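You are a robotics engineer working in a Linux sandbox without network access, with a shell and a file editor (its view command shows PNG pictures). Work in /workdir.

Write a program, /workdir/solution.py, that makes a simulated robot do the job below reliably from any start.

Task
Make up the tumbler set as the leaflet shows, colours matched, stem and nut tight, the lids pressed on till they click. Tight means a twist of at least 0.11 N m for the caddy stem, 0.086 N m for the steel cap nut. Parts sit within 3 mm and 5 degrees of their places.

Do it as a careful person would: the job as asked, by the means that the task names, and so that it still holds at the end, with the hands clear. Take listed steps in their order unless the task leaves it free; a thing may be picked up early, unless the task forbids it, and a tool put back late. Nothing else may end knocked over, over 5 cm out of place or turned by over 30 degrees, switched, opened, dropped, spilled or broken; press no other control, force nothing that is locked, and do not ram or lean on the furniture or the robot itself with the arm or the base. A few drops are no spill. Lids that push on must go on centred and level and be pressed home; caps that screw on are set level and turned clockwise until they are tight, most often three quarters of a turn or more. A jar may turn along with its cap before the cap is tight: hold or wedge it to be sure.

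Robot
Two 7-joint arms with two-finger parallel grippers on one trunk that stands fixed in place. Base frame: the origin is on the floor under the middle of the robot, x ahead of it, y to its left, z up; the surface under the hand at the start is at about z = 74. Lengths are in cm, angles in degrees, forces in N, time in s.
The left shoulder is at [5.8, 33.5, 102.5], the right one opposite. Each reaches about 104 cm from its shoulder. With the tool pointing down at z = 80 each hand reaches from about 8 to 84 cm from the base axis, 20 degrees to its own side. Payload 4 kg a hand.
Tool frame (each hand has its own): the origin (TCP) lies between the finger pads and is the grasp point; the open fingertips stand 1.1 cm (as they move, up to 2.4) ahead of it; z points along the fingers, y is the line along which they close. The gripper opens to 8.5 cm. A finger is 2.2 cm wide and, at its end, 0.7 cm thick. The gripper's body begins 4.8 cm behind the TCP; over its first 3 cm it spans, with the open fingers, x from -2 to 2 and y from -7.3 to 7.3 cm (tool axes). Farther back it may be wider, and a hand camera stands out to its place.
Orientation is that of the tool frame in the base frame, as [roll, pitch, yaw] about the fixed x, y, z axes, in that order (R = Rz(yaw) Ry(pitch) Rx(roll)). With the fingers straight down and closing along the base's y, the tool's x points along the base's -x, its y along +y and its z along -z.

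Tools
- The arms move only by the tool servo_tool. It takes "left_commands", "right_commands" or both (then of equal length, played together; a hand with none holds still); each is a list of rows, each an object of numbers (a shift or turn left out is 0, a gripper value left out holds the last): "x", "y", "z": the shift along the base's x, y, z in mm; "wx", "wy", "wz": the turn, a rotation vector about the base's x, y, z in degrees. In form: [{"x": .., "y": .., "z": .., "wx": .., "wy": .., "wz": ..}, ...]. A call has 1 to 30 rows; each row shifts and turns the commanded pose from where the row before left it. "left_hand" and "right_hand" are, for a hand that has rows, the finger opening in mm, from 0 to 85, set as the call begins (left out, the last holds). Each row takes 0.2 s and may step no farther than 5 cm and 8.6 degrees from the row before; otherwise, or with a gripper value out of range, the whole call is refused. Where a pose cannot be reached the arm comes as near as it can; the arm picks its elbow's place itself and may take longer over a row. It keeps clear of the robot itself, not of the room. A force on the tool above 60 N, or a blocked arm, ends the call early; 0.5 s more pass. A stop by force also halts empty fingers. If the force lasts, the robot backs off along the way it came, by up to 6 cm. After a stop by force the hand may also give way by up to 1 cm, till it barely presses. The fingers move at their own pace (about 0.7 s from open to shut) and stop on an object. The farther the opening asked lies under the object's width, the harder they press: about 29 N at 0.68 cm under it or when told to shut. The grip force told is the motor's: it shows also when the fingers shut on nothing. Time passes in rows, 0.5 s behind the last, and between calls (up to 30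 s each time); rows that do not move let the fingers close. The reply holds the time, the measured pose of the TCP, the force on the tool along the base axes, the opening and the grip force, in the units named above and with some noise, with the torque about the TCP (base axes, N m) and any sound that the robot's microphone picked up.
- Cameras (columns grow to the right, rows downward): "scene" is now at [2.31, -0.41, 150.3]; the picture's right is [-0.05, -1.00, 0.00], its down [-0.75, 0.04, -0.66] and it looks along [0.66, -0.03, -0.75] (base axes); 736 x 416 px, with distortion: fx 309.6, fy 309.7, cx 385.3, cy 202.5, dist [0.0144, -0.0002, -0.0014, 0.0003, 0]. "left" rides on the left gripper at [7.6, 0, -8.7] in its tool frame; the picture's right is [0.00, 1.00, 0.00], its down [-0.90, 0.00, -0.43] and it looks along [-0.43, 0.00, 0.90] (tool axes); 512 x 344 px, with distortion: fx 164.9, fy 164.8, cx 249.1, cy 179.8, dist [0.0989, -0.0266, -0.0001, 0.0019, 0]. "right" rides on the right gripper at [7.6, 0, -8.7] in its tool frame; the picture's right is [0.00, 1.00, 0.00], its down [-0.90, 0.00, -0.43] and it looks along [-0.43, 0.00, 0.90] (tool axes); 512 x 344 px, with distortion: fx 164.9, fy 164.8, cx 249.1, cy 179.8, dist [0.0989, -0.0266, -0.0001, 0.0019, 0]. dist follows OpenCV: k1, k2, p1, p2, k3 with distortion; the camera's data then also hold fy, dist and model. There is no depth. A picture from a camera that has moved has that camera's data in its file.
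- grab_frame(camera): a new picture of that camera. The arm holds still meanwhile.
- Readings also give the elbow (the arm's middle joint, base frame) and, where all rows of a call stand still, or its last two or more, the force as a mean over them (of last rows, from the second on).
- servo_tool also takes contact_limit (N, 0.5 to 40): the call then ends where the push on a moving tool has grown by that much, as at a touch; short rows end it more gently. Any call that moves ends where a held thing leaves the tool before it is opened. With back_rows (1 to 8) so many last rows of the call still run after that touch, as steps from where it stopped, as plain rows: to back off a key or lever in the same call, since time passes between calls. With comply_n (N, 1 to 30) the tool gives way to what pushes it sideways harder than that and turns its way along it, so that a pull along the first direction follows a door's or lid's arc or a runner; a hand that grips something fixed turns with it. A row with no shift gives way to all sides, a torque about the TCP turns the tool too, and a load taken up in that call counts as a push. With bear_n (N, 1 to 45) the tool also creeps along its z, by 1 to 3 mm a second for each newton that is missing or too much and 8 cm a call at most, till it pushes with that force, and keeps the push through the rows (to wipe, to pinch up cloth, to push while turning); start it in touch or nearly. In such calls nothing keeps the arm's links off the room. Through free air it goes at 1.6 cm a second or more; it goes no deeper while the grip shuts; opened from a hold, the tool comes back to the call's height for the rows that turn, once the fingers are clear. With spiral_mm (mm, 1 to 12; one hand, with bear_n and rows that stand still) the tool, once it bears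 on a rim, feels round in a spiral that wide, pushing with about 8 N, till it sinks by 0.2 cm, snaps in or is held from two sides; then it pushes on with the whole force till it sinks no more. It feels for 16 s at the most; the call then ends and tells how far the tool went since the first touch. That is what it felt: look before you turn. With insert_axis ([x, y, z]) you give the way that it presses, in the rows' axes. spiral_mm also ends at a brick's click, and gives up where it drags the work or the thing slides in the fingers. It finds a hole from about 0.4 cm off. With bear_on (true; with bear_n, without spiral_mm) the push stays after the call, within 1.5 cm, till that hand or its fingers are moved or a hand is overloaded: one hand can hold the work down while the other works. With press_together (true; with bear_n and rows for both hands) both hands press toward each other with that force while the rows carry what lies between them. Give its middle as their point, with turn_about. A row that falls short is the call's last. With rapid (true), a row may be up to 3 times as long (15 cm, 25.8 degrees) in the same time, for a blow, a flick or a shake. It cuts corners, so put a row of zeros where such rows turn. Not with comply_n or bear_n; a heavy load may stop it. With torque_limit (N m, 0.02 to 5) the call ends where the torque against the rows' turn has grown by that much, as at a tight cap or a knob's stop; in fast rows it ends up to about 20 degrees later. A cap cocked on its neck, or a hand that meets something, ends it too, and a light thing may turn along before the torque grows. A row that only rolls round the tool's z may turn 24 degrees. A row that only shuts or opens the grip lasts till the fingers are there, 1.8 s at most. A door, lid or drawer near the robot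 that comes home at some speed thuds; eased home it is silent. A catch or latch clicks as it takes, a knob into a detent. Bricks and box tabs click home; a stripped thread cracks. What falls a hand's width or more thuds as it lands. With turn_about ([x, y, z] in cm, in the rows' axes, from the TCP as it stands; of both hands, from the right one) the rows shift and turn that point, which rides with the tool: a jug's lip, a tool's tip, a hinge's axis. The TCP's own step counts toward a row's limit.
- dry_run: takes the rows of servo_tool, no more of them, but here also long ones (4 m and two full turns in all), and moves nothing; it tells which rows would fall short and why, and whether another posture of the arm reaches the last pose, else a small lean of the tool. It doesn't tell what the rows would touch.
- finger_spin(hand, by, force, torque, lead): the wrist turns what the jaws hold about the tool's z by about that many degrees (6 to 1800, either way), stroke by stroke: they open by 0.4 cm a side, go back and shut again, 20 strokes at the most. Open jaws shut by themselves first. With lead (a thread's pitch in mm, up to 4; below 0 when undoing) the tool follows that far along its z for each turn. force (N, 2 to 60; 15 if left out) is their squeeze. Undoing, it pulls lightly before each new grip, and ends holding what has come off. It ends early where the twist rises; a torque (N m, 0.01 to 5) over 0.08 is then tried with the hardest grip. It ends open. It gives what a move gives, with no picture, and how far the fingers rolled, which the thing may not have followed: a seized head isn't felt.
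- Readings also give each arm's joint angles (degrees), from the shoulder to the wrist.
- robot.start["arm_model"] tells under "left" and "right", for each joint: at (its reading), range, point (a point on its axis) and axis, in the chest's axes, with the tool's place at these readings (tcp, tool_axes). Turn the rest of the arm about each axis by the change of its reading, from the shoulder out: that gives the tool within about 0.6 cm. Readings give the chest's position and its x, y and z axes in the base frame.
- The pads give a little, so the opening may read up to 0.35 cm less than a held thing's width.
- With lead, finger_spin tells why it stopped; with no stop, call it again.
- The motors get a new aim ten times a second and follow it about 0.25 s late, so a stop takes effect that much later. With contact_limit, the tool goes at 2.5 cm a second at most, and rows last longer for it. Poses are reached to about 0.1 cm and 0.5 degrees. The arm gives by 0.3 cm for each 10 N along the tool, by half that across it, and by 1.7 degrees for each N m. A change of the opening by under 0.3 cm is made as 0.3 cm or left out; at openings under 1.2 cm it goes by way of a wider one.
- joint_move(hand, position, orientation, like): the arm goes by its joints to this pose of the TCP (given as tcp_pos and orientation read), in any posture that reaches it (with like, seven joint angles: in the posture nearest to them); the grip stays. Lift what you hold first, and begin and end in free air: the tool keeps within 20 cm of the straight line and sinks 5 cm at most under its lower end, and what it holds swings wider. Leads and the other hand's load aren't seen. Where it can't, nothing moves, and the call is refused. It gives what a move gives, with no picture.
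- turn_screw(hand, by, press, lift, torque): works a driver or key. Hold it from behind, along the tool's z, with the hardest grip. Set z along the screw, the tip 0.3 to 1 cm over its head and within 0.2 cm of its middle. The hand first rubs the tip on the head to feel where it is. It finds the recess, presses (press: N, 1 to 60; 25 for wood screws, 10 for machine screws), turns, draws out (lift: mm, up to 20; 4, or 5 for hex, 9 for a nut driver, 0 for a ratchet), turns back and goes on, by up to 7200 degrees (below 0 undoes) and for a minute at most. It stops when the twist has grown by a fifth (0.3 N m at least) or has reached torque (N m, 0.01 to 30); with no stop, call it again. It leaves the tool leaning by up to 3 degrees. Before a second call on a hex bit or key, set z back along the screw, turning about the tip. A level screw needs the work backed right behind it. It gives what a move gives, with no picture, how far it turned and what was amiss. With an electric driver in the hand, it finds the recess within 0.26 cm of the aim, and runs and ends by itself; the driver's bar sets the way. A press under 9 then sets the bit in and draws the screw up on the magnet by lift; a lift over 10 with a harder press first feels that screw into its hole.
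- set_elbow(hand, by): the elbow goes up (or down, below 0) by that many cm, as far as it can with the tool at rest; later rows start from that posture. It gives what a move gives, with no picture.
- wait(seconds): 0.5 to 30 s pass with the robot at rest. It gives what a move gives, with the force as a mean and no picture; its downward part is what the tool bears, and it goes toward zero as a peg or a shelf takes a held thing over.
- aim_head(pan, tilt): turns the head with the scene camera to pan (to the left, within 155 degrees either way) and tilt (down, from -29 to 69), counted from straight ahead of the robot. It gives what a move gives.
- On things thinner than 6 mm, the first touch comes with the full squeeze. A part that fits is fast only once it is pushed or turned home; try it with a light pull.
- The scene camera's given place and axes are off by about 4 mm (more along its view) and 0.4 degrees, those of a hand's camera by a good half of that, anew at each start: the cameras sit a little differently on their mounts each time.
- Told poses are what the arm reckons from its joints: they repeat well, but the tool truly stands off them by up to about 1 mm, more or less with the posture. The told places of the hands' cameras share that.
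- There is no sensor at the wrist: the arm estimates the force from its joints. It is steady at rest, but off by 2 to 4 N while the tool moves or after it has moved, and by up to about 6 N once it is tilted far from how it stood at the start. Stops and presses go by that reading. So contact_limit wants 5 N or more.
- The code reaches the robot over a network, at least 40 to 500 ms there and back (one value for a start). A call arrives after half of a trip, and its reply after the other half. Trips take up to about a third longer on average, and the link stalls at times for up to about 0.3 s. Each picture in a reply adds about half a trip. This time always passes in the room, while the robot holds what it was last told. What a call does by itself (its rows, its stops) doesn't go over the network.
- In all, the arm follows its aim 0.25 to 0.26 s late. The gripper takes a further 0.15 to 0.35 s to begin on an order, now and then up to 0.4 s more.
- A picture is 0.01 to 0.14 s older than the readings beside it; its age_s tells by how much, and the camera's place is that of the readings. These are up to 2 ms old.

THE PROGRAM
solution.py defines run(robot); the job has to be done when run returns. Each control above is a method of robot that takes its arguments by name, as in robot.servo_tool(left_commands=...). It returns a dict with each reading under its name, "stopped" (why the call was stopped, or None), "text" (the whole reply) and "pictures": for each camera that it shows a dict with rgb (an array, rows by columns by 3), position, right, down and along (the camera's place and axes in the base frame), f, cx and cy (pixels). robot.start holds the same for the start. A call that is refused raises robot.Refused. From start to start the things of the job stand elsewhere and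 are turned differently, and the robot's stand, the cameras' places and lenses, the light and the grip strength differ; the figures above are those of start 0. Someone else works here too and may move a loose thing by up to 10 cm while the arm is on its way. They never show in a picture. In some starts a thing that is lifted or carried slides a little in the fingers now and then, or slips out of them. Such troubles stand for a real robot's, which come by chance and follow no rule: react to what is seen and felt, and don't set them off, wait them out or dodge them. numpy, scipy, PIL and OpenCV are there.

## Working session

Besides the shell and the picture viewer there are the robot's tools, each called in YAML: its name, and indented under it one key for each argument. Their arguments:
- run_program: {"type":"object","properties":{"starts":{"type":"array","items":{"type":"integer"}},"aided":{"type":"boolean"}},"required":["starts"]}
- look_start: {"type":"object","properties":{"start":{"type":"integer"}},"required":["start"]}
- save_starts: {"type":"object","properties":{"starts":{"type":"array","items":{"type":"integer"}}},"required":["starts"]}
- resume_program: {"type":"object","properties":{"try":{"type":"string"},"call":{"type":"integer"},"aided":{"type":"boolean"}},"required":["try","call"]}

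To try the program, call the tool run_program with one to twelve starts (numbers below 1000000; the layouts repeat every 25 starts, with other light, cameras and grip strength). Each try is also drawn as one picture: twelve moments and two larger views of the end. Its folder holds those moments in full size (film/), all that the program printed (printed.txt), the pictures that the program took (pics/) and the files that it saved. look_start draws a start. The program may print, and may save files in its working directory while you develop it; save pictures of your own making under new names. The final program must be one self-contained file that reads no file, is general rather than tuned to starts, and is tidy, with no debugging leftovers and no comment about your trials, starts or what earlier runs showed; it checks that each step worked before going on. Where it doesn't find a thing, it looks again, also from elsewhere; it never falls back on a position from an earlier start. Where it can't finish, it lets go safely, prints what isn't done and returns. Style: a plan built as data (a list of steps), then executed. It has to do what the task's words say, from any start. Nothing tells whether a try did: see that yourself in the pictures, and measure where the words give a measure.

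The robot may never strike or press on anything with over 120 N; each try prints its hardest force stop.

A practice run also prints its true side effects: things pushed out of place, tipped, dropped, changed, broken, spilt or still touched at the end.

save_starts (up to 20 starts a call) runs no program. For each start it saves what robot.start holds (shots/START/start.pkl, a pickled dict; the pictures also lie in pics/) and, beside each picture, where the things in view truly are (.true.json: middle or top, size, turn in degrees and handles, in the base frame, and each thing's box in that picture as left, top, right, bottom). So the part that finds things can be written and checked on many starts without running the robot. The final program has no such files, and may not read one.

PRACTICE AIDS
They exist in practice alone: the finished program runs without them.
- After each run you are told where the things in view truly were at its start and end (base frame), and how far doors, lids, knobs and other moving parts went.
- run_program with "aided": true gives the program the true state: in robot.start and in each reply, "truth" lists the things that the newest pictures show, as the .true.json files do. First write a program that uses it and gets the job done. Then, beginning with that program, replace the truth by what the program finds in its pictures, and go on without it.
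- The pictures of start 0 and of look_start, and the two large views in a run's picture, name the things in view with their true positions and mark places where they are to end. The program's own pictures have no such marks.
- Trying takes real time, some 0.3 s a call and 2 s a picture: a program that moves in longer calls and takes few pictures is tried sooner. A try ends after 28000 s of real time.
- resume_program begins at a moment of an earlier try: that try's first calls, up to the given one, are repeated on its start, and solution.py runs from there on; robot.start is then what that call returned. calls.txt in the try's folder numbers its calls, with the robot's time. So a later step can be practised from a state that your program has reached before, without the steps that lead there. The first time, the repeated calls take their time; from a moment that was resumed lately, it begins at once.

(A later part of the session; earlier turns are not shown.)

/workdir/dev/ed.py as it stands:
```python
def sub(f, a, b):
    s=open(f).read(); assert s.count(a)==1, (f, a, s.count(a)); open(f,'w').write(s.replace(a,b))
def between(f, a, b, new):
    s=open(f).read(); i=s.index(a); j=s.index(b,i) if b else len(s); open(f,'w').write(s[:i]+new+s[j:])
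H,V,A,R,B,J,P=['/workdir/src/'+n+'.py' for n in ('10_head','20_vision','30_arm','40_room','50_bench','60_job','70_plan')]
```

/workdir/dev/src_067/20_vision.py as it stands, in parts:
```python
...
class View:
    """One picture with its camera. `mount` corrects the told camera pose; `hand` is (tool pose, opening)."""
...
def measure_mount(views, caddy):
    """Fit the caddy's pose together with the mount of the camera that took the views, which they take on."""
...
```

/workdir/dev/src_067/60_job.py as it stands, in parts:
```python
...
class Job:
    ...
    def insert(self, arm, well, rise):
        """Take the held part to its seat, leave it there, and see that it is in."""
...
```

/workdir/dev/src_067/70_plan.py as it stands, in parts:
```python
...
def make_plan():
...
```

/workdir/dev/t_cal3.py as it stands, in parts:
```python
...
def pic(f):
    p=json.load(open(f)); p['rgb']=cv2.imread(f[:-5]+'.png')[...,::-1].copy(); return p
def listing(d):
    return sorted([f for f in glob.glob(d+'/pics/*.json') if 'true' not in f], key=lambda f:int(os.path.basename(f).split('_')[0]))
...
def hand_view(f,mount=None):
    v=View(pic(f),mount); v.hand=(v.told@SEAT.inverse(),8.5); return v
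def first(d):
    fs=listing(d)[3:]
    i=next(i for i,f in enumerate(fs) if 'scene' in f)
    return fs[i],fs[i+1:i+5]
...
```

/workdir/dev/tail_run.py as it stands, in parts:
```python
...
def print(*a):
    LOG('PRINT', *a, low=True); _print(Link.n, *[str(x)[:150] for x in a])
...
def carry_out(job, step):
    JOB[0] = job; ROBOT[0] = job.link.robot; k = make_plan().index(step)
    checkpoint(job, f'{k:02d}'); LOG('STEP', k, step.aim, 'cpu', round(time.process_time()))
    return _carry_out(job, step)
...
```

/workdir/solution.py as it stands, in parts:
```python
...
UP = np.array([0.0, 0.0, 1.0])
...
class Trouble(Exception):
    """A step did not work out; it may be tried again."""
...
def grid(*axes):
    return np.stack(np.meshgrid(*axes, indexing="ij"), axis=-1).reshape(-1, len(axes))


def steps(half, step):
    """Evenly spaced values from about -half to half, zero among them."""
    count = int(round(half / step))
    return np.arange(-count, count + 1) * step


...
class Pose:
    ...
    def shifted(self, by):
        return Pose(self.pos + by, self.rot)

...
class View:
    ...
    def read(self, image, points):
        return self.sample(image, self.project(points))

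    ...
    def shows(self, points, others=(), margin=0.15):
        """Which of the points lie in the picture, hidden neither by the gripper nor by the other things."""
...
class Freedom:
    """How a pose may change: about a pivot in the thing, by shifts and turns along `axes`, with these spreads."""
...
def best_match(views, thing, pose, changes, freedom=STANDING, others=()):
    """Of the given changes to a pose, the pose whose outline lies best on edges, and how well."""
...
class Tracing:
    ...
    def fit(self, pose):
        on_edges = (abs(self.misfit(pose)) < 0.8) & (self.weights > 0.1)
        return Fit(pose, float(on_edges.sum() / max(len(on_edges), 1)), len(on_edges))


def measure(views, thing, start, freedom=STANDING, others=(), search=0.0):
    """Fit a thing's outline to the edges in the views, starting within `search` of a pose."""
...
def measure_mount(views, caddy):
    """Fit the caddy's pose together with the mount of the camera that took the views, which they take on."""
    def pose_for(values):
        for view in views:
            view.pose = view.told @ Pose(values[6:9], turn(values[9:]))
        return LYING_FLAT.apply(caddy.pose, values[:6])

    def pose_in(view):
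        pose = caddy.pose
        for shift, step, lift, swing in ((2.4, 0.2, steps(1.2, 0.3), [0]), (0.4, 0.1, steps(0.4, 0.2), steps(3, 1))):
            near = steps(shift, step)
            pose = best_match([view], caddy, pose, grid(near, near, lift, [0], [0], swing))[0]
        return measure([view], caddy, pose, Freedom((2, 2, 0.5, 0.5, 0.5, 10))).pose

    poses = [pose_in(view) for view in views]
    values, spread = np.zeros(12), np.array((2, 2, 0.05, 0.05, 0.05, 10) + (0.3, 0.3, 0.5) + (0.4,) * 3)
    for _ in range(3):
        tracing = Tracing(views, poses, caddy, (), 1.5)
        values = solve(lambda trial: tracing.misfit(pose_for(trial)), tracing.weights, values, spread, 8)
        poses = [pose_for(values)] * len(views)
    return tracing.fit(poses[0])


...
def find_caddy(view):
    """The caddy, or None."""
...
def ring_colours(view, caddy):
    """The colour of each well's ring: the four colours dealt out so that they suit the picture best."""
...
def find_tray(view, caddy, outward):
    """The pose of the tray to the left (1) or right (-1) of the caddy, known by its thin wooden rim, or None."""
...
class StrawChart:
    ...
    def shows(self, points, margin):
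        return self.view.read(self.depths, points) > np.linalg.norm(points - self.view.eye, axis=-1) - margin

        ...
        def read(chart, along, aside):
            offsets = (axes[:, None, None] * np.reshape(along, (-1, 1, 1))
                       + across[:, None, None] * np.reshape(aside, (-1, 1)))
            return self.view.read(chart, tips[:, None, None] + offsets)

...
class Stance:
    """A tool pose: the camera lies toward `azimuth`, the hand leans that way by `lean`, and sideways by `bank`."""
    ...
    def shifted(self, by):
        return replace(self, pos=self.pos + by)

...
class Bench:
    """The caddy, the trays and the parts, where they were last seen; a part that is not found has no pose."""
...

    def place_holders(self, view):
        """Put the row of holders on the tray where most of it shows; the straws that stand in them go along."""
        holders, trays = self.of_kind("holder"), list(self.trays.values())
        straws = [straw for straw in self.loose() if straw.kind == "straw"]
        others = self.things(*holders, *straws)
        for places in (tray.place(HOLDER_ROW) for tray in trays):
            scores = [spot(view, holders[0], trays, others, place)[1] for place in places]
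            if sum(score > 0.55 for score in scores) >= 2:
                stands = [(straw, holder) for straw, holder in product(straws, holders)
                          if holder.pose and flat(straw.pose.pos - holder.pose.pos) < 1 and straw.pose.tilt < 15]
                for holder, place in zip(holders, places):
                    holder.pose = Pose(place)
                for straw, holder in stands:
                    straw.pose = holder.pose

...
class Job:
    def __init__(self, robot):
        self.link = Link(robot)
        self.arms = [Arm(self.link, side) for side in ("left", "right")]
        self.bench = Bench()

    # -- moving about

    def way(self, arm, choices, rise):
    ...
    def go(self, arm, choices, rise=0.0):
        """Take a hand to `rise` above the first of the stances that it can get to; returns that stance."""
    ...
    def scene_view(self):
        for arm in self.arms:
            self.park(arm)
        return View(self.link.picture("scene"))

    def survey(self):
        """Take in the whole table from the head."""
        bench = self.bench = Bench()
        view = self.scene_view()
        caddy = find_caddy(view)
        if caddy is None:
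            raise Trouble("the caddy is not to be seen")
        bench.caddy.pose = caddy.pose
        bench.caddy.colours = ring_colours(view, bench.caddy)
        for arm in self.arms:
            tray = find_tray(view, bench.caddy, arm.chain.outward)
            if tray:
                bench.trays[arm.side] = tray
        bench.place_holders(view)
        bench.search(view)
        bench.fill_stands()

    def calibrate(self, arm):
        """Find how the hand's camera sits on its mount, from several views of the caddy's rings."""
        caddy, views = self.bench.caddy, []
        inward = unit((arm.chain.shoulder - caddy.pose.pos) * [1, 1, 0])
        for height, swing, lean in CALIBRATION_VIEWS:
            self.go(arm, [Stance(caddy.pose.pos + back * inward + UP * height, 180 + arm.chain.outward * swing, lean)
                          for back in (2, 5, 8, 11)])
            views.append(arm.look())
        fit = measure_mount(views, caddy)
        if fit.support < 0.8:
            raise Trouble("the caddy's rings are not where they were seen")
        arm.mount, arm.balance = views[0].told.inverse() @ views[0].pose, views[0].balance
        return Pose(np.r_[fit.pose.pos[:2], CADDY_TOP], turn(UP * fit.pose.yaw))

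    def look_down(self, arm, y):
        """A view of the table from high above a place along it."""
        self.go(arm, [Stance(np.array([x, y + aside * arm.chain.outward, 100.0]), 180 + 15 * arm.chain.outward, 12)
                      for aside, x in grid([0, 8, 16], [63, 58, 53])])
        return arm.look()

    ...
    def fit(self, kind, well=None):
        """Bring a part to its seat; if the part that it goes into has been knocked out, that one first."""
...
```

```bash
cd /workdir; sed -n 420,450p src/60_job.py; grep -n "def find_caddy_again" -A32 src/60_job.py; cat dev/tail_run.py; cat dev/e_first.py; cat dev/build.sh
```

```text
        part.elusive = True

    def find_caddy_again(self):
        bench = self.bench
        view = self.look_down(self.arm_for(bench.caddy.pose.pos), bench.caddy.pose.pos[1])
        if not bench.caddy_sighted(view):
            before, found = bench.caddy.pose, find_caddy(view)
            bench.caddy.move_to(found.pose if found else before)
            if not bench.caddy_sighted(view):
                bench.caddy.move_to(before)
                raise Trouble("the caddy is not to be found")

    # -- picking up and putting down

    def reachable(self, arm, part, stances, width, place, rise, roll):
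        """The stances at which a hand can take or leave a part on a place, as (merit, stance), the best first."""
        stacked = [other for other in self.bench.parts if other.pose and flat(other.pose.pos - place) < 1.0]
        return reaches(self.bench.room(part, *stacked), arm, stances, width, rise,
                       place + UP * min(FITTINGS[part.kind].top, rise), roll)

    def takings(self, arm, part, hold, pose, roll=USUAL_ROLL):
        """The reachable stances round its axis that get a hold on a part at a pose; those that failed count less."""
        level = turn(UP * bearing_of(pose.axis)) @ turn([0, pose.tilt, 0])
        stances = [Stance.of(Pose(pose.pos, level @ turn(UP * spin)) @ hold.inverse()) for spin in range(0, 360, 10)]
        width = opening(replace(part, studied=part.studied and pose is part.pose))
        found = [(merit - sum(stance.apart(other) < 2.5 for other in part.fumbled), stance)
                 for merit, stance in self.reachable(arm, part, stances, width, pose.pos, LIFT, roll)]
        return sorted(found, key=lambda entry: -entry[0])

    def leavings(self, arm, part, hold, place, rise, tilt=0.0, roll=USUAL_ROLL):
        """The reachable stances in which a held part touches down on a place."""
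422:    def find_caddy_again(self):
423-        bench = self.bench
424-        view = self.look_down(self.arm_for(bench.caddy.pose.pos), bench.caddy.pose.pos[1])
425-        if not bench.caddy_sighted(view):
426-            before, found = bench.caddy.pose, find_caddy(view)
427-            bench.caddy.move_to(found.pose if found else before)
428-            if not bench.caddy_sighted(view):
429-                bench.caddy.move_to(before)
430-                raise Trouble("the caddy is not to be found")
431-
432-    # -- picking up and putting down
433-
434-    def reachable(self, arm, part, stances, width, place, rise, roll):
435-        """The stances at which a hand can take or leave a part on a place, as (merit, stance), the best first."""
436-        stacked = [other for other in self.bench.parts if other.pose and flat(other.pose.pos - place) < 1.0]
437-        return reaches(self.bench.room(part, *stacked), arm, stances, width, rise,
438-                       place + UP * min(FITTINGS[part.kind].top, rise), roll)
439-
440-    def takings(self, arm, part, hold, pose, roll=USUAL_ROLL):
441-        """The reachable stances round its axis that get a hold on a part at a pose; those that failed count less."""
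442-        level = turn(UP * bearing_of(pose.axis)) @ turn([0, pose.tilt, 0])
443-        stances = [Stance.of(Pose(pose.pos, level @ turn(UP * spin)) @ hold.inverse()) for spin in range(0, 360, 10)]
444-        width = opening(replace(part, studied=part.studied and pose is part.pose))
445-        found = [(merit - sum(stance.apart(other) < 2.5 for other in part.fumbled), stance)
446-                 for merit, stance in self.reachable(arm, part, stances, width, pose.pos, LIFT, roll)]
447-        return sorted(found, key=lambda entry: -entry[0])
448-
449-    def leavings(self, arm, part, hold, place, rise, tilt=0.0, roll=USUAL_ROLL):
450-        """The reachable stances in which a held part touches down on a place."""
451-        stances = [Stance.holding(hold, part.shape.resting(place, azimuth, tilt), azimuth)
452-                   for azimuth in range(0, 360, 10)]
453-        return self.reachable(arm, part, stances, FITTINGS[part.kind].diameter + SLACK, place, rise, roll)
454-

# ---------------- dev helpers -----------------
import pickle, time, io, os
np.set_printoptions(precision=2, suppress=True, linewidth=200)
_LOG = open('log.txt', 'a'); _print = print; ROBOT = [object()]; Link.n = 0; CLOCK = [0]
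def LOG(*a, low=False):
    _print('!' if low else ' ', Link.n, round(CLOCK[0]), *a, file=_LOG, flush=True)
def print(*a):
    LOG('PRINT', *a, low=True); _print(Link.n, *[str(x)[:150] for x in a])
_call = Link.call
def _logged(self, control, **k):
    r = _call(self, control, **k); Link.n += 1; CLOCK[0] = r.get('clock', CLOCK[0])
    if control != 'grab_frame':
        h = k.get('hand') or ('left' if 'left_commands' in k else 'right')
        extra = [l for l in r['text'].split('\n') if not l.startswith(('clock', 'left_', 'right_', 'chest', 'head', 'truth')) and 'joints allow' not in l]
        opts = {a: b for a, b in k.items() if not a.endswith('commands') and a not in ('hand', 'like', 'position', 'orientation')}
        txt = '|'.join(extra).replace('; the commanded pose now lies on the row\'s line, as far along as the tool got', '').replace('the force on the tool changed by as much as was asked', 'touch')[:170]
        LOG('    .', control[:5], h[0], opts or '', r[h + '_tcp_pos'], 'F', r[h + '_force'], 'w', r[h + '_width'], r[h + '_grasp_force'], txt, low=bool(txt) and not txt.endswith(('touch', 'snap')))
    return r
Link.call = _logged
KINDS = ('Job', 'Bench', 'Arm', 'Link', 'Chain', 'Pose', 'Part', 'Caddy', 'Stance', 'View', 'Band')
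class _P(pickle.Pickler):
    def persistent_id(self, o):
        if o is ROBOT[0]: return 'robot'
        if isinstance(o, type) and globals().get(o.__name__) is o and o.__name__ in KINDS: return o.__name__
class _U(pickle.Unpickler):
    def persistent_load(self, n): return ROBOT[0] if n == 'robot' else globals()[n]
def dump(o, name):
    with open(name, 'wb') as f: _P(f).dump(o)
def undump(name):
    with open(name, 'rb') as f: return _U(f).load()
def checkpoint(job, tag):
    job.link.readings.pop('pictures', None); job.n = Link.n; dump(job, f'ck_{tag}.pkl'); LOG('CHECKPOINT', tag)
def restore(robot, path):
    ROBOT[0] = robot; job = undump('/workdir/runs/' + path); Link.n = job.n; JOB[0] = job; return job
JOB = [None]; _look = Arm.look
def _saved_look(arm):
    v = _look(arm)
    dump(dict(pic=arm.link.readings['pictures'][arm.side], mount=arm.mount, balance=arm.balance, hand=v.hand, bench=JOB[0].bench, load=arm.load, hold=arm.hold, truth=arm.link.readings.get('truth')), f'v{Link.n:03d}.pkl')
    return v
Arm.look = _saved_look
_carry_out = carry_out
def carry_out(job, step):
    JOB[0] = job; ROBOT[0] = job.link.robot; k = make_plan().index(step)
    checkpoint(job, f'{k:02d}'); LOG('STEP', k, step.aim, 'cpu', round(time.process_time()))
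    return _carry_out(job, step)
def go_on(robot, path, last=99):
    job = restore(robot, path)
    for step in make_plan()[int(path[-6:-4]):last + 1]:
        if not carry_out(job, step): print('gave up'); break
    return job

_study = Job.study
def _logged_study(job, part, place):
    r = _study(job, part, place)
    for t in job.link.readings.get('truth') or []:
        if part.kind in t['name'] and (part.colour in t['name'] or part.colour not in COLOURS): LOG('   truth', t['centre'], t.get('tilt'), low=True)
    return r
Job.study = _logged_study

def run(robot):
    job, plan = Job(robot), make_plan()
    for step in plan[:2]:
        if not carry_out(job, step):
            print('gave up'); return
    print('first steps done')
#!/bin/bash
# usage: build.sh [tail files...]   (no tails: final build, LOG lines stripped)
cd /workdir
if [ $# -eq 0 ]; then cat src/[0-9]*.py | grep -v '^ *LOG(' > solution.py; else cat src/[0-9]*.py "$@" > solution.py; fi
python -m py_compile solution.py
cat src/[0-9]*.py | grep -oE '^(def|class) \w+' | sort | uniq -d | sed 's/^/DUPLICATE /'
python -m pyflakes solution.py 2>/dev/null | head
```

```bash
cd /workdir; export OMP_NUM_THREADS=1; cat > /tmp/e.py <<'E'
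exec(open('/workdir/dev/ed.py').read())
between(V,'''    def pose_in(view):
        pose = caddy.pose''','''    values, spread = np.zeros(12)''','''    def fit_in(view, lift):
        pose = caddy.pose.shifted(UP * lift)
        for shift, step, rise, swing in ((2.4, 0.2, [0], [0]), (0.4, 0.1, steps(0.4, 0.2), steps(3, 1))):
            near = steps(shift, step)
            pose = best_match([view], caddy, pose, grid(near, near, rise, [0], [0], swing))[0]
        return measure([view], caddy, pose, Freedom((2, 2, 0.5, 0.5, 0.5, 10)))

    # The floors of the wells look much like the rings, so the fit is begun at each of several heights.
    poses = [max((fit_in(view, lift) for lift in steps(1.2, 0.3)), key=lambda fit: fit.support).pose for view in views]
''')
sub(B,'''    def place_holders(self, view):''','''    def place_caddy(self, view):
        """Look for the bare caddy in a view; returns whether it shows."""
        caddy = find_caddy(view)
        if caddy:
            self.caddy = replace(caddy, colours=ring_colours(view, caddy))
        return caddy is not None

    def place_holders(self, view):''')
between(J,'''        """Take in the whole table from the head."""''','''        for arm in self.arms:
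            tray = find_tray(view, bench.caddy''','''        """Take in the whole table from the head; if the caddy does not show from there, the hands look for it."""
        bench = self.bench = Bench()
        view = self.scene_view()
        if not (bench.place_caddy(view) or any(bench.place_caddy(self.look_down(arm, 0.0)) for arm in self.arms)):
            raise Trouble("the caddy is not to be seen")
''')
sub(J,'''        self.bench = Bench()

    # -- moving''','''        self.bench = Bench()
        self.failed_calibrations = 0

    # -- moving''')
sub(J,'''            self.go(arm, [Stance(caddy.pose.pos + back * inward + UP * height, 180 + arm.chain.outward * swing, lean)
                          for back in (2, 5, 8, 11)])
''','''            above = caddy.pose.pos + UP * (height + self.failed_calibrations % 3)
            self.go(arm, [Stance(above + back * inward, 180 + arm.chain.outward * swing, lean) for back in range(2, 12, 3)])
''')
sub(J,'''        if fit.support < 0.8:
            raise Trouble("the caddy's''','''        if fit.support < 0.8:
            self.failed_calibrations += 1
            raise Trouble("the caddy's''')
E
python /tmp/e.py; bash dev/build.sh; python dev/lint.py; grep -n "^class Caddy" -B2 solution.py; grep -n "def calibrate" -A18 solution.py
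```

```text
unused run
2890 lines; over 120: 1 over 125: 0 max 124
[]
297-
298-@dataclass(eq=False)
299:class Caddy:
2070:    def calibrate(self, arm):
2071-        """Find how the hand's camera sits on its mount, from several views of the caddy's rings."""
2072-        caddy, views = self.bench.caddy, []
2073-        inward = unit((arm.chain.shoulder - caddy.pose.pos) * [1, 1, 0])
2074-        for height, swing, lean in CALIBRATION_VIEWS:
2075-            above = caddy.pose.pos + UP * (height + self.failed_calibrations % 3)
2076-            self.go(arm, [Stance(above + back * inward, 180 + arm.chain.outward * swing, lean) for back in range(2, 12, 3)])
2077-            views.append(arm.look())
2078-        fit = measure_mount(views, caddy)
2079-        if fit.support < 0.8:
2080-            self.failed_calibrations += 1
2081-            raise Trouble("the caddy's rings are not where they were seen")
2082-        arm.mount, arm.balance = views[0].told.inverse() @ views[0].pose, views[0].balance
2083-        return Pose(np.r_[fit.pose.pos[:2], CADDY_TOP], turn(UP * fit.pose.yaw))
2084-
2085-    def look_down(self, arm, y):
2086-        """A view of the table from high above a place along it."""
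2087-        self.go(arm, [Stance(np.array([x, y + aside * arm.chain.outward, 100.0]), 180 + 15 * arm.chain.outward, 12)
2088-                      for aside, x in grid([0, 8, 16], [63, 58, 53])])
```

```bash
cd /workdir; export OMP_NUM_THREADS=1; cat > /tmp/e.py <<'E'
exec(open('/workdir/dev/ed.py').read())
sub(J,'''            above = caddy.pose.pos + UP * (height + self.failed_calibrations % 3)
            self.go(arm, [Stance(above + back * inward, 180 + arm.chain.outward * swing, lean) for back in range(2, 12, 3)])
''','''            above, azimuth = caddy.pose.pos + UP * (height + higher), 180 + arm.chain.outward * swing
            self.go(arm, [Stance(above + back * inward, azimuth, lean) for back in (2, 5, 8, 11)])
''')
sub(J,'''        caddy, views = self.bench.caddy, []
        inward''','''        caddy, views, higher = self.bench.caddy, [], self.failed_calibrations % 3
        inward''')
E
python /tmp/e.py; bash dev/build.sh; python dev/lint.py
cat > dev/t_cal4.py <<'E'
import sys; sys.path.insert(0,'/workdir/dev')
from t_cal3 import *
part=int(sys.argv[1])
ds=[d for d in sorted(glob.glob('runs/*_start*')) if d[5:8]>='037' and os.path.exists(d+'/pics/000_scene.json')]
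seen=set(); ds=[d for d in ds[::-1] if not (d.split('_')[1] in seen or seen.add(d.split('_')[1]))]
for d in ds[part::2]:
    try:
        sc,hs=first(d)
    except StopIteration: continue
    if not all('right' in h for h in hs): print(d,'skip'); continue
    caddy=find_caddy(View(pic(sc)))
    if not caddy: print(d,'NO CADDY'); continue
    f=measure_mount([hand_view(h) for h in hs],caddy); out=[round(f.support,2)]
    fs=listing(d); ls=[x for x in fs[3:] if 'left' in x][:4]
    if len(ls)==4:
        vs=[hand_view(h) for h in ls]; c=find_caddy(vs[0])
        out.append(round(measure_mount(vs,c).support,2) if c else 'none')
    print(d,out,'LOW' if any(o=='none' or o<0.9 for o in out) else '',flush=True)
E
(timeout 560 python dev/t_cal4.py 0 > /tmp/cal0.txt 2>&1 &  timeout 560 python dev/t_cal4.py 1 > /tmp/cal1.txt 2>&1; wait); cat /tmp/cal0.txt /tmp/cal1.txt | wc -l; cat /tmp/cal0.txt /tmp/cal1.txt | grep -v "\] $"; grep start85 /tmp/cal?.txt
```

```text
unused run
2890 lines; over 120: 0 over 125: 0 max 120
[]
118
runs/060_start68 [0.35, 1.0] LOW
runs/057_start39 [0.31, 1.0] LOW
runs/057_start1003 [1.0, 0.45] LOW
runs/044_start6 [1.0, 0.39] LOW
runs/043_start23 [0.37, 1.0] LOW
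runs/067_start80 [0.35, 1.0] LOW
runs/048_start117 [1.0, 0.44] LOW
runs/046_start22 [1.0, 0.36] LOW
runs/043_start18 [0.45, 1.0] LOW
/tmp/cal0.txt:runs/067_start85 [1.0] 
```

```bash
cd /workdir; export OMP_NUM_THREADS=1; cat > /tmp/c2.py <<'E'
import sys; sys.path.insert(0,'/workdir/dev')
from t_cal3 import *
np.set_printoptions(precision=1,suppress=True)
for d,side in [('060_start68','right'),('057_start39','right'),('057_start1003','left'),('044_start6','left'),('043_start23','right'),('067_start80','right'),('048_start117','left'),('046_start22','left'),('043_start18','right')]:
    d='runs/'+d
    hs=first(d)[1] if side=='right' else [x for x in listing(d)[3:] if 'left' in x][:4]
    out=[]
    for h in hs:
        v=hand_view(h); c=find_caddy(v)
        if not c: out.append('none'); continue
        fits=[]
        for lift in steps(0.6,0.3):
            near=steps(1.0,0.1)
            p=best_match([v],c,c.pose.shifted(UP*lift),grid(near,near,[0],[0],[0],steps(3,1)))[0]
            fits.append(measure([v],c,p,Freedom((2,2,.5,.5,.5,10))))
        f=max(fits,key=lambda f:f.support); out.append(f'{f.pose.pos[:2]} {f.support:.2f}')
    print(d,side,' | '.join(out))
E
python /tmp/c2.py
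```

```text
runs/060_start68 right [66.3 -1.5] 1.00 | [71.6 -0.6] 0.98 | [71.8 -0.4] 0.99 | [72.  -0.5] 0.99
runs/057_start39 right [ 67.2 -10.3] 1.00 | [ 74.4 -14.5] 0.88 | [ 74.3 -14.1] 1.00 | [ 74.6 -13.9] 0.99
runs/057_start1003 left [57.6 -0.7] 1.00 | [63.7 -1.5] 0.94 | [63.8 -1.9] 0.99 | [64.2 -2.1] 1.00
runs/044_start6 left [58.1 -2.2] 1.00 | [64.3 -4. ] 0.93 | [64.3 -3.9] 0.99 | [64.2 -3.8] 1.00
runs/043_start23 right [64.5 -1.9] 1.00 | [60.5  2.2] 1.00 | [60.3  2.1] 1.00 | [60.2  2.2] 1.00
runs/067_start80 right [66.5 -1.8] 1.00 | [59.8  0.2] 1.00 | [59.4 -0. ] 1.00 | [59.2  0.1] 1.00
runs/048_start117 left [58.  -8.6] 0.98 | [66.5 -7.5] 0.81 | [66.5 -7.5] 1.00 | [66.5 -7.5] 1.00
runs/046_start22 left [ 58.1 -10.1] 1.00 | [ 63.8 -12.4] 0.98 | [ 63.6 -12.3] 1.00 | [ 63.4 -12.3] 1.00
runs/043_start18 right [66.6 -1.7] 1.00 | [73.7 -1.7] 0.94 | [73.7 -1.7] 1.00 | [73.7 -1.7] 1.00
```

```bash
cd /workdir; cat > dev/e_blind.py <<'E'

_find_caddy, _measure_mount, CALLS = find_caddy, measure_mount, [0]
def find_caddy(view):
    if view.hand is None:
        print('injected: head does not see the caddy'); return None
    c = _find_caddy(view); print('hand sees', c and c.pose.pos); return c
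def measure_mount(views, caddy):
    fit = _measure_mount(views, caddy); CALLS[0] += 1
    print('mount support', round(fit.support, 2), [round(v.told.pos[2], 1) for v in views])
    if CALLS[0] <= 2: fit.support = 0.1
    return fit
def run(robot):
    job, plan = Job(robot), make_plan()
    for step in plan[:2]:
        if not carry_out(job, step):
            print('gave up'); return
    print('first steps done', job.bench.caddy.colours, [p.name for p in job.bench.parts if p.pose is None])
E
bash dev/build.sh dev/tail_run.py dev/e_blind.py
```

```text
(no output)
```

run_program:
  starts: [85,82]
  aided: true

```text
start 85: the program ran to its end; ended at 250 s after 115 calls; force stops 0; side effects: none; picture: runs/068_start85/film.png
truly, at the start (base frame, cm): tumbler caddy middle [66.1, -1.1, 75.6], turned -93.0 degrees; teal silicone boot middle [61.3, 40.4, 75.9], turned -36.0 degrees; teal tumbler middle [68.4, 25.5, 79.3], turned -90.0 degrees; steel straw middle [75.1, -18.0, 81.7], turned -90.0 degrees; orange silicone boot middle [52.1, 33.6, 75.9], turned -19.0 degrees; orange tumbler middle [83.5, 25.7, 78.7], turned -106.0 degrees; steel straw middle [75.1, -23.2, 81.7], turned -90.0 degrees; green silicone boot middle [60.9, 22.5, 75.9], turned -90.0 degrees; green tumbler middle [59.7, 31.9, 79.3], turned -167.0 degrees; steel straw middle [75.1, -28.4, 81.7], turned -90.0 degrees; purple silicone boot middle [53.4, 22.5, 75.9], turned -90.0 degrees; purple tumbler middle [69.5, 40.0, 79.3], turned -56.0 degrees; steel straw middle [75.1, -33.6, 81.7], turned -90.0 degrees; round caddy grip middle [58.3, -26.2, 75.5], turned -177.0 degrees; teal tumbler lid middle [68.8, -19.9, 75.4], turned -34.0 degrees; orange tumbler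 lid middle [61.2, -19.5, 75.4], turned 114.0 degrees
truly, at the end (base frame, cm): tumbler caddy middle [57.9, -1.1, 75.6], turned -92.0 degrees; teal silicone boot middle [61.3, 40.4, 75.9], turned -36.0 degrees; teal tumbler middle [68.4, 25.5, 79.3], turned -90.0 degrees; steel straw middle [75.1, -18.0, 81.7], turned -90.0 degrees; orange silicone boot middle [52.1, 33.6, 75.9], turned -19.0 degrees; orange tumbler middle [83.5, 25.7, 78.7], turned -106.0 degrees; steel straw middle [75.1, -23.2, 81.7], turned -90.0 degrees; green silicone boot middle [60.9, 22.5, 75.9], turned -90.0 degrees; green tumbler middle [59.7, 31.9, 79.3], turned -167.0 degrees; steel straw middle [75.1, -28.4, 81.7], turned -90.0 degrees; purple silicone boot middle [53.4, 22.5, 75.9], turned -90.0 degrees; purple tumbler middle [69.5, 40.0, 79.3], turned -56.0 degrees; steel straw middle [75.1, -33.6, 81.7], turned -90.0 degrees; round caddy grip middle [58.3, -26.2, 75.5], turned -177.0 degrees; teal tumbler lid middle [68.8, -19.9, 75.4], turned -34.0 degrees; orange tumbler lid middle [61.2, -19.5, 75.4], turned 114.0 degrees
5 injected: head does not see the caddy
8 hand sees [66.46 -1.08 76.2 ]
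22 mount support 1.0 [np.float64(96.3), np.float64(85.0), np.float64(90.4), np.float64(91.9)]
22 find the kit and draw the caddy near: the caddy's rings are not where they were seen
25 injected: head does not see the caddy
28 hand sees [66.47 -1.08 76.2 ]
41 mount support 1.0 [np.float64(97.2), np.float64(86.0), np.float64(91.4), np.float64(92.8)]
41 find the kit and draw the caddy near: the caddy's rings are not where they were seen
43 injected: head does not see the caddy
46 hand sees [66.5  -1.06 76.2 ]
59 mount support 1.0 [np.float64(98.3), np.float64(87.0), np.float64(92.6), np.float64(94.0)]
89 mount support 1.0 [np.float64(98.3), np.float64(87.0), np.float64(92.4), np.float64(93.9)]
115 first steps done ('purple', 'green', 'orange', 'teal') []

start 82: the program ran to its end; ended at 269 s after 117 calls; force stops 0; side effects: none; picture: runs/068_start82/film.png
truly, at the start (base frame, cm): tumbler caddy middle [65.2, -11.9, 75.6], turned -92.0 degrees; teal silicone boot middle [60.6, 27.2, 75.9], turned -98.0 degrees; teal tumbler middle [68.4, 15.5, 79.3], turned -90.0 degrees; steel straw middle [76.4, -26.8, 81.7], turned -91.0 degrees; orange silicone boot middle [53.1, 27.1, 75.9], turned 90.0 degrees; orange tumbler middle [76.1, 15.5, 79.3], turned -90.0 degrees; steel straw middle [76.3, -32.0, 81.7], turned -91.0 degrees; green silicone boot middle [60.9, 12.5, 75.9], turned -90.0 degrees; green tumbler middle [58.6, 19.7, 79.3], turned -88.0 degrees; steel straw middle [76.2, -37.2, 81.7], turned -91.0 degrees; purple silicone boot middle [53.4, 12.5, 75.9], turned -90.0 degrees; purple tumbler middle [76.0, 25.1, 79.3], turned 134.0 degrees; steel straw middle [76.1, -42.4, 81.7], turned -91.0 degrees; round caddy grip middle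 [67.1, -55.7, 74.9], turned 163.0 degrees; teal tumbler lid middle [66.2, -39.8, 75.4], turned -48.0 degrees; orange tumbler lid middle [65.5, -28.2, 75.4], turned 40.0 degrees
truly, at the end (base frame, cm): tumbler caddy middle [57.9, -11.9, 75.6], turned -92.0 degrees; teal silicone boot middle [60.6, 27.2, 75.9], turned -98.0 degrees; teal tumbler middle [68.4, 15.5, 79.3], turned -90.0 degrees; steel straw middle [76.4, -26.8, 81.7], turned -91.0 degrees; orange silicone boot middle [53.1, 27.1, 75.9], turned 90.0 degrees; orange tumbler middle [76.1, 15.5, 79.3], turned -90.0 degrees; steel straw middle [76.3, -32.0, 81.7], turned -91.0 degrees; green silicone boot middle [60.9, 12.5, 75.9], turned -90.0 degrees; green tumbler middle [58.6, 19.7, 79.3], turned -88.0 degrees; steel straw middle [76.2, -37.2, 81.7], turned -91.0 degrees; purple silicone boot middle [53.4, 12.5, 75.9], turned -90.0 degrees; purple tumbler middle [76.0, 25.1, 79.3], turned 134.0 degrees; steel straw middle [76.1, -42.4, 81.7], turned -91.0 degrees; round caddy grip middle [67.1, -55.7, 74.9], turned 163.0 degrees; teal tumbler lid middle [66.2, -39.8, 75.4], turned -48.0 degrees; orange tumbler lid middle [65.5, -28.2, 75.4], turned 40.0 degrees
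4 injected: head does not see the caddy
7 hand sees [ 65.11 -11.88  76.2 ]
21 mount support 1.0 [np.float64(96.3), np.float64(85.0), np.float64(90.5), np.float64(91.9)]
21 find the kit and draw the caddy near: the caddy's rings are not where they were seen
24 injected: head does not see the caddy
27 hand sees [ 65.12 -11.89  76.2 ]
40 mount support 1.0 [np.float64(97.3), np.float64(86.0), np.float64(91.6), np.float64(93.0)]
40 find the kit and draw the caddy near: the caddy's rings are not where they were seen
42 injected: head does not see the caddy
45 hand sees [ 65.11 -11.89  76.2 ]
58 mount support 1.0 [np.float64(98.2), np.float64(86.9), np.float64(92.4), np.float64(93.9)]
86 mount support 0.99 [np.float64(98.3), np.float64(87.0), np.float64(92.6), np.float64(94.0)]
117 first steps done ('purple', 'green', 'orange', 'teal') []
```

```bash
cd /workdir; export OMP_NUM_THREADS=1; bash dev/build.sh; python dev/lint.py; cp solution.py dev/solution_final.py; rm -rf dev/src_069; cp -r src dev/src_069; grep -c "LOG(" solution.py; grep -nE "open\(|pickle|truth|import " solution.py
```

```text
unused run
2890 lines; over 120: 0 over 125: 0 max 120
[]
0
5:import math
6:from copy import copy
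7:from dataclasses import dataclass, field, replace
8:from functools import cache
9:from itertools import dropwhile, islice, permutations, product
11:import cv2
12:import numpy as np
13:from scipy.ndimage import binary_erosion, binary_fill_holes, gaussian_filter1d, maximum_filter
14:from scipy.sparse.csgraph import dijkstra
15:from scipy.spatial import KDTree
16:from scipy.spatial.transform import Rotation
1130:def top_is_open(views, part, others):
2198:            if abs(top_is_open(views, part, others)) < 0.05:
2203:        if top_is_open(views, part, others) < 0:
```

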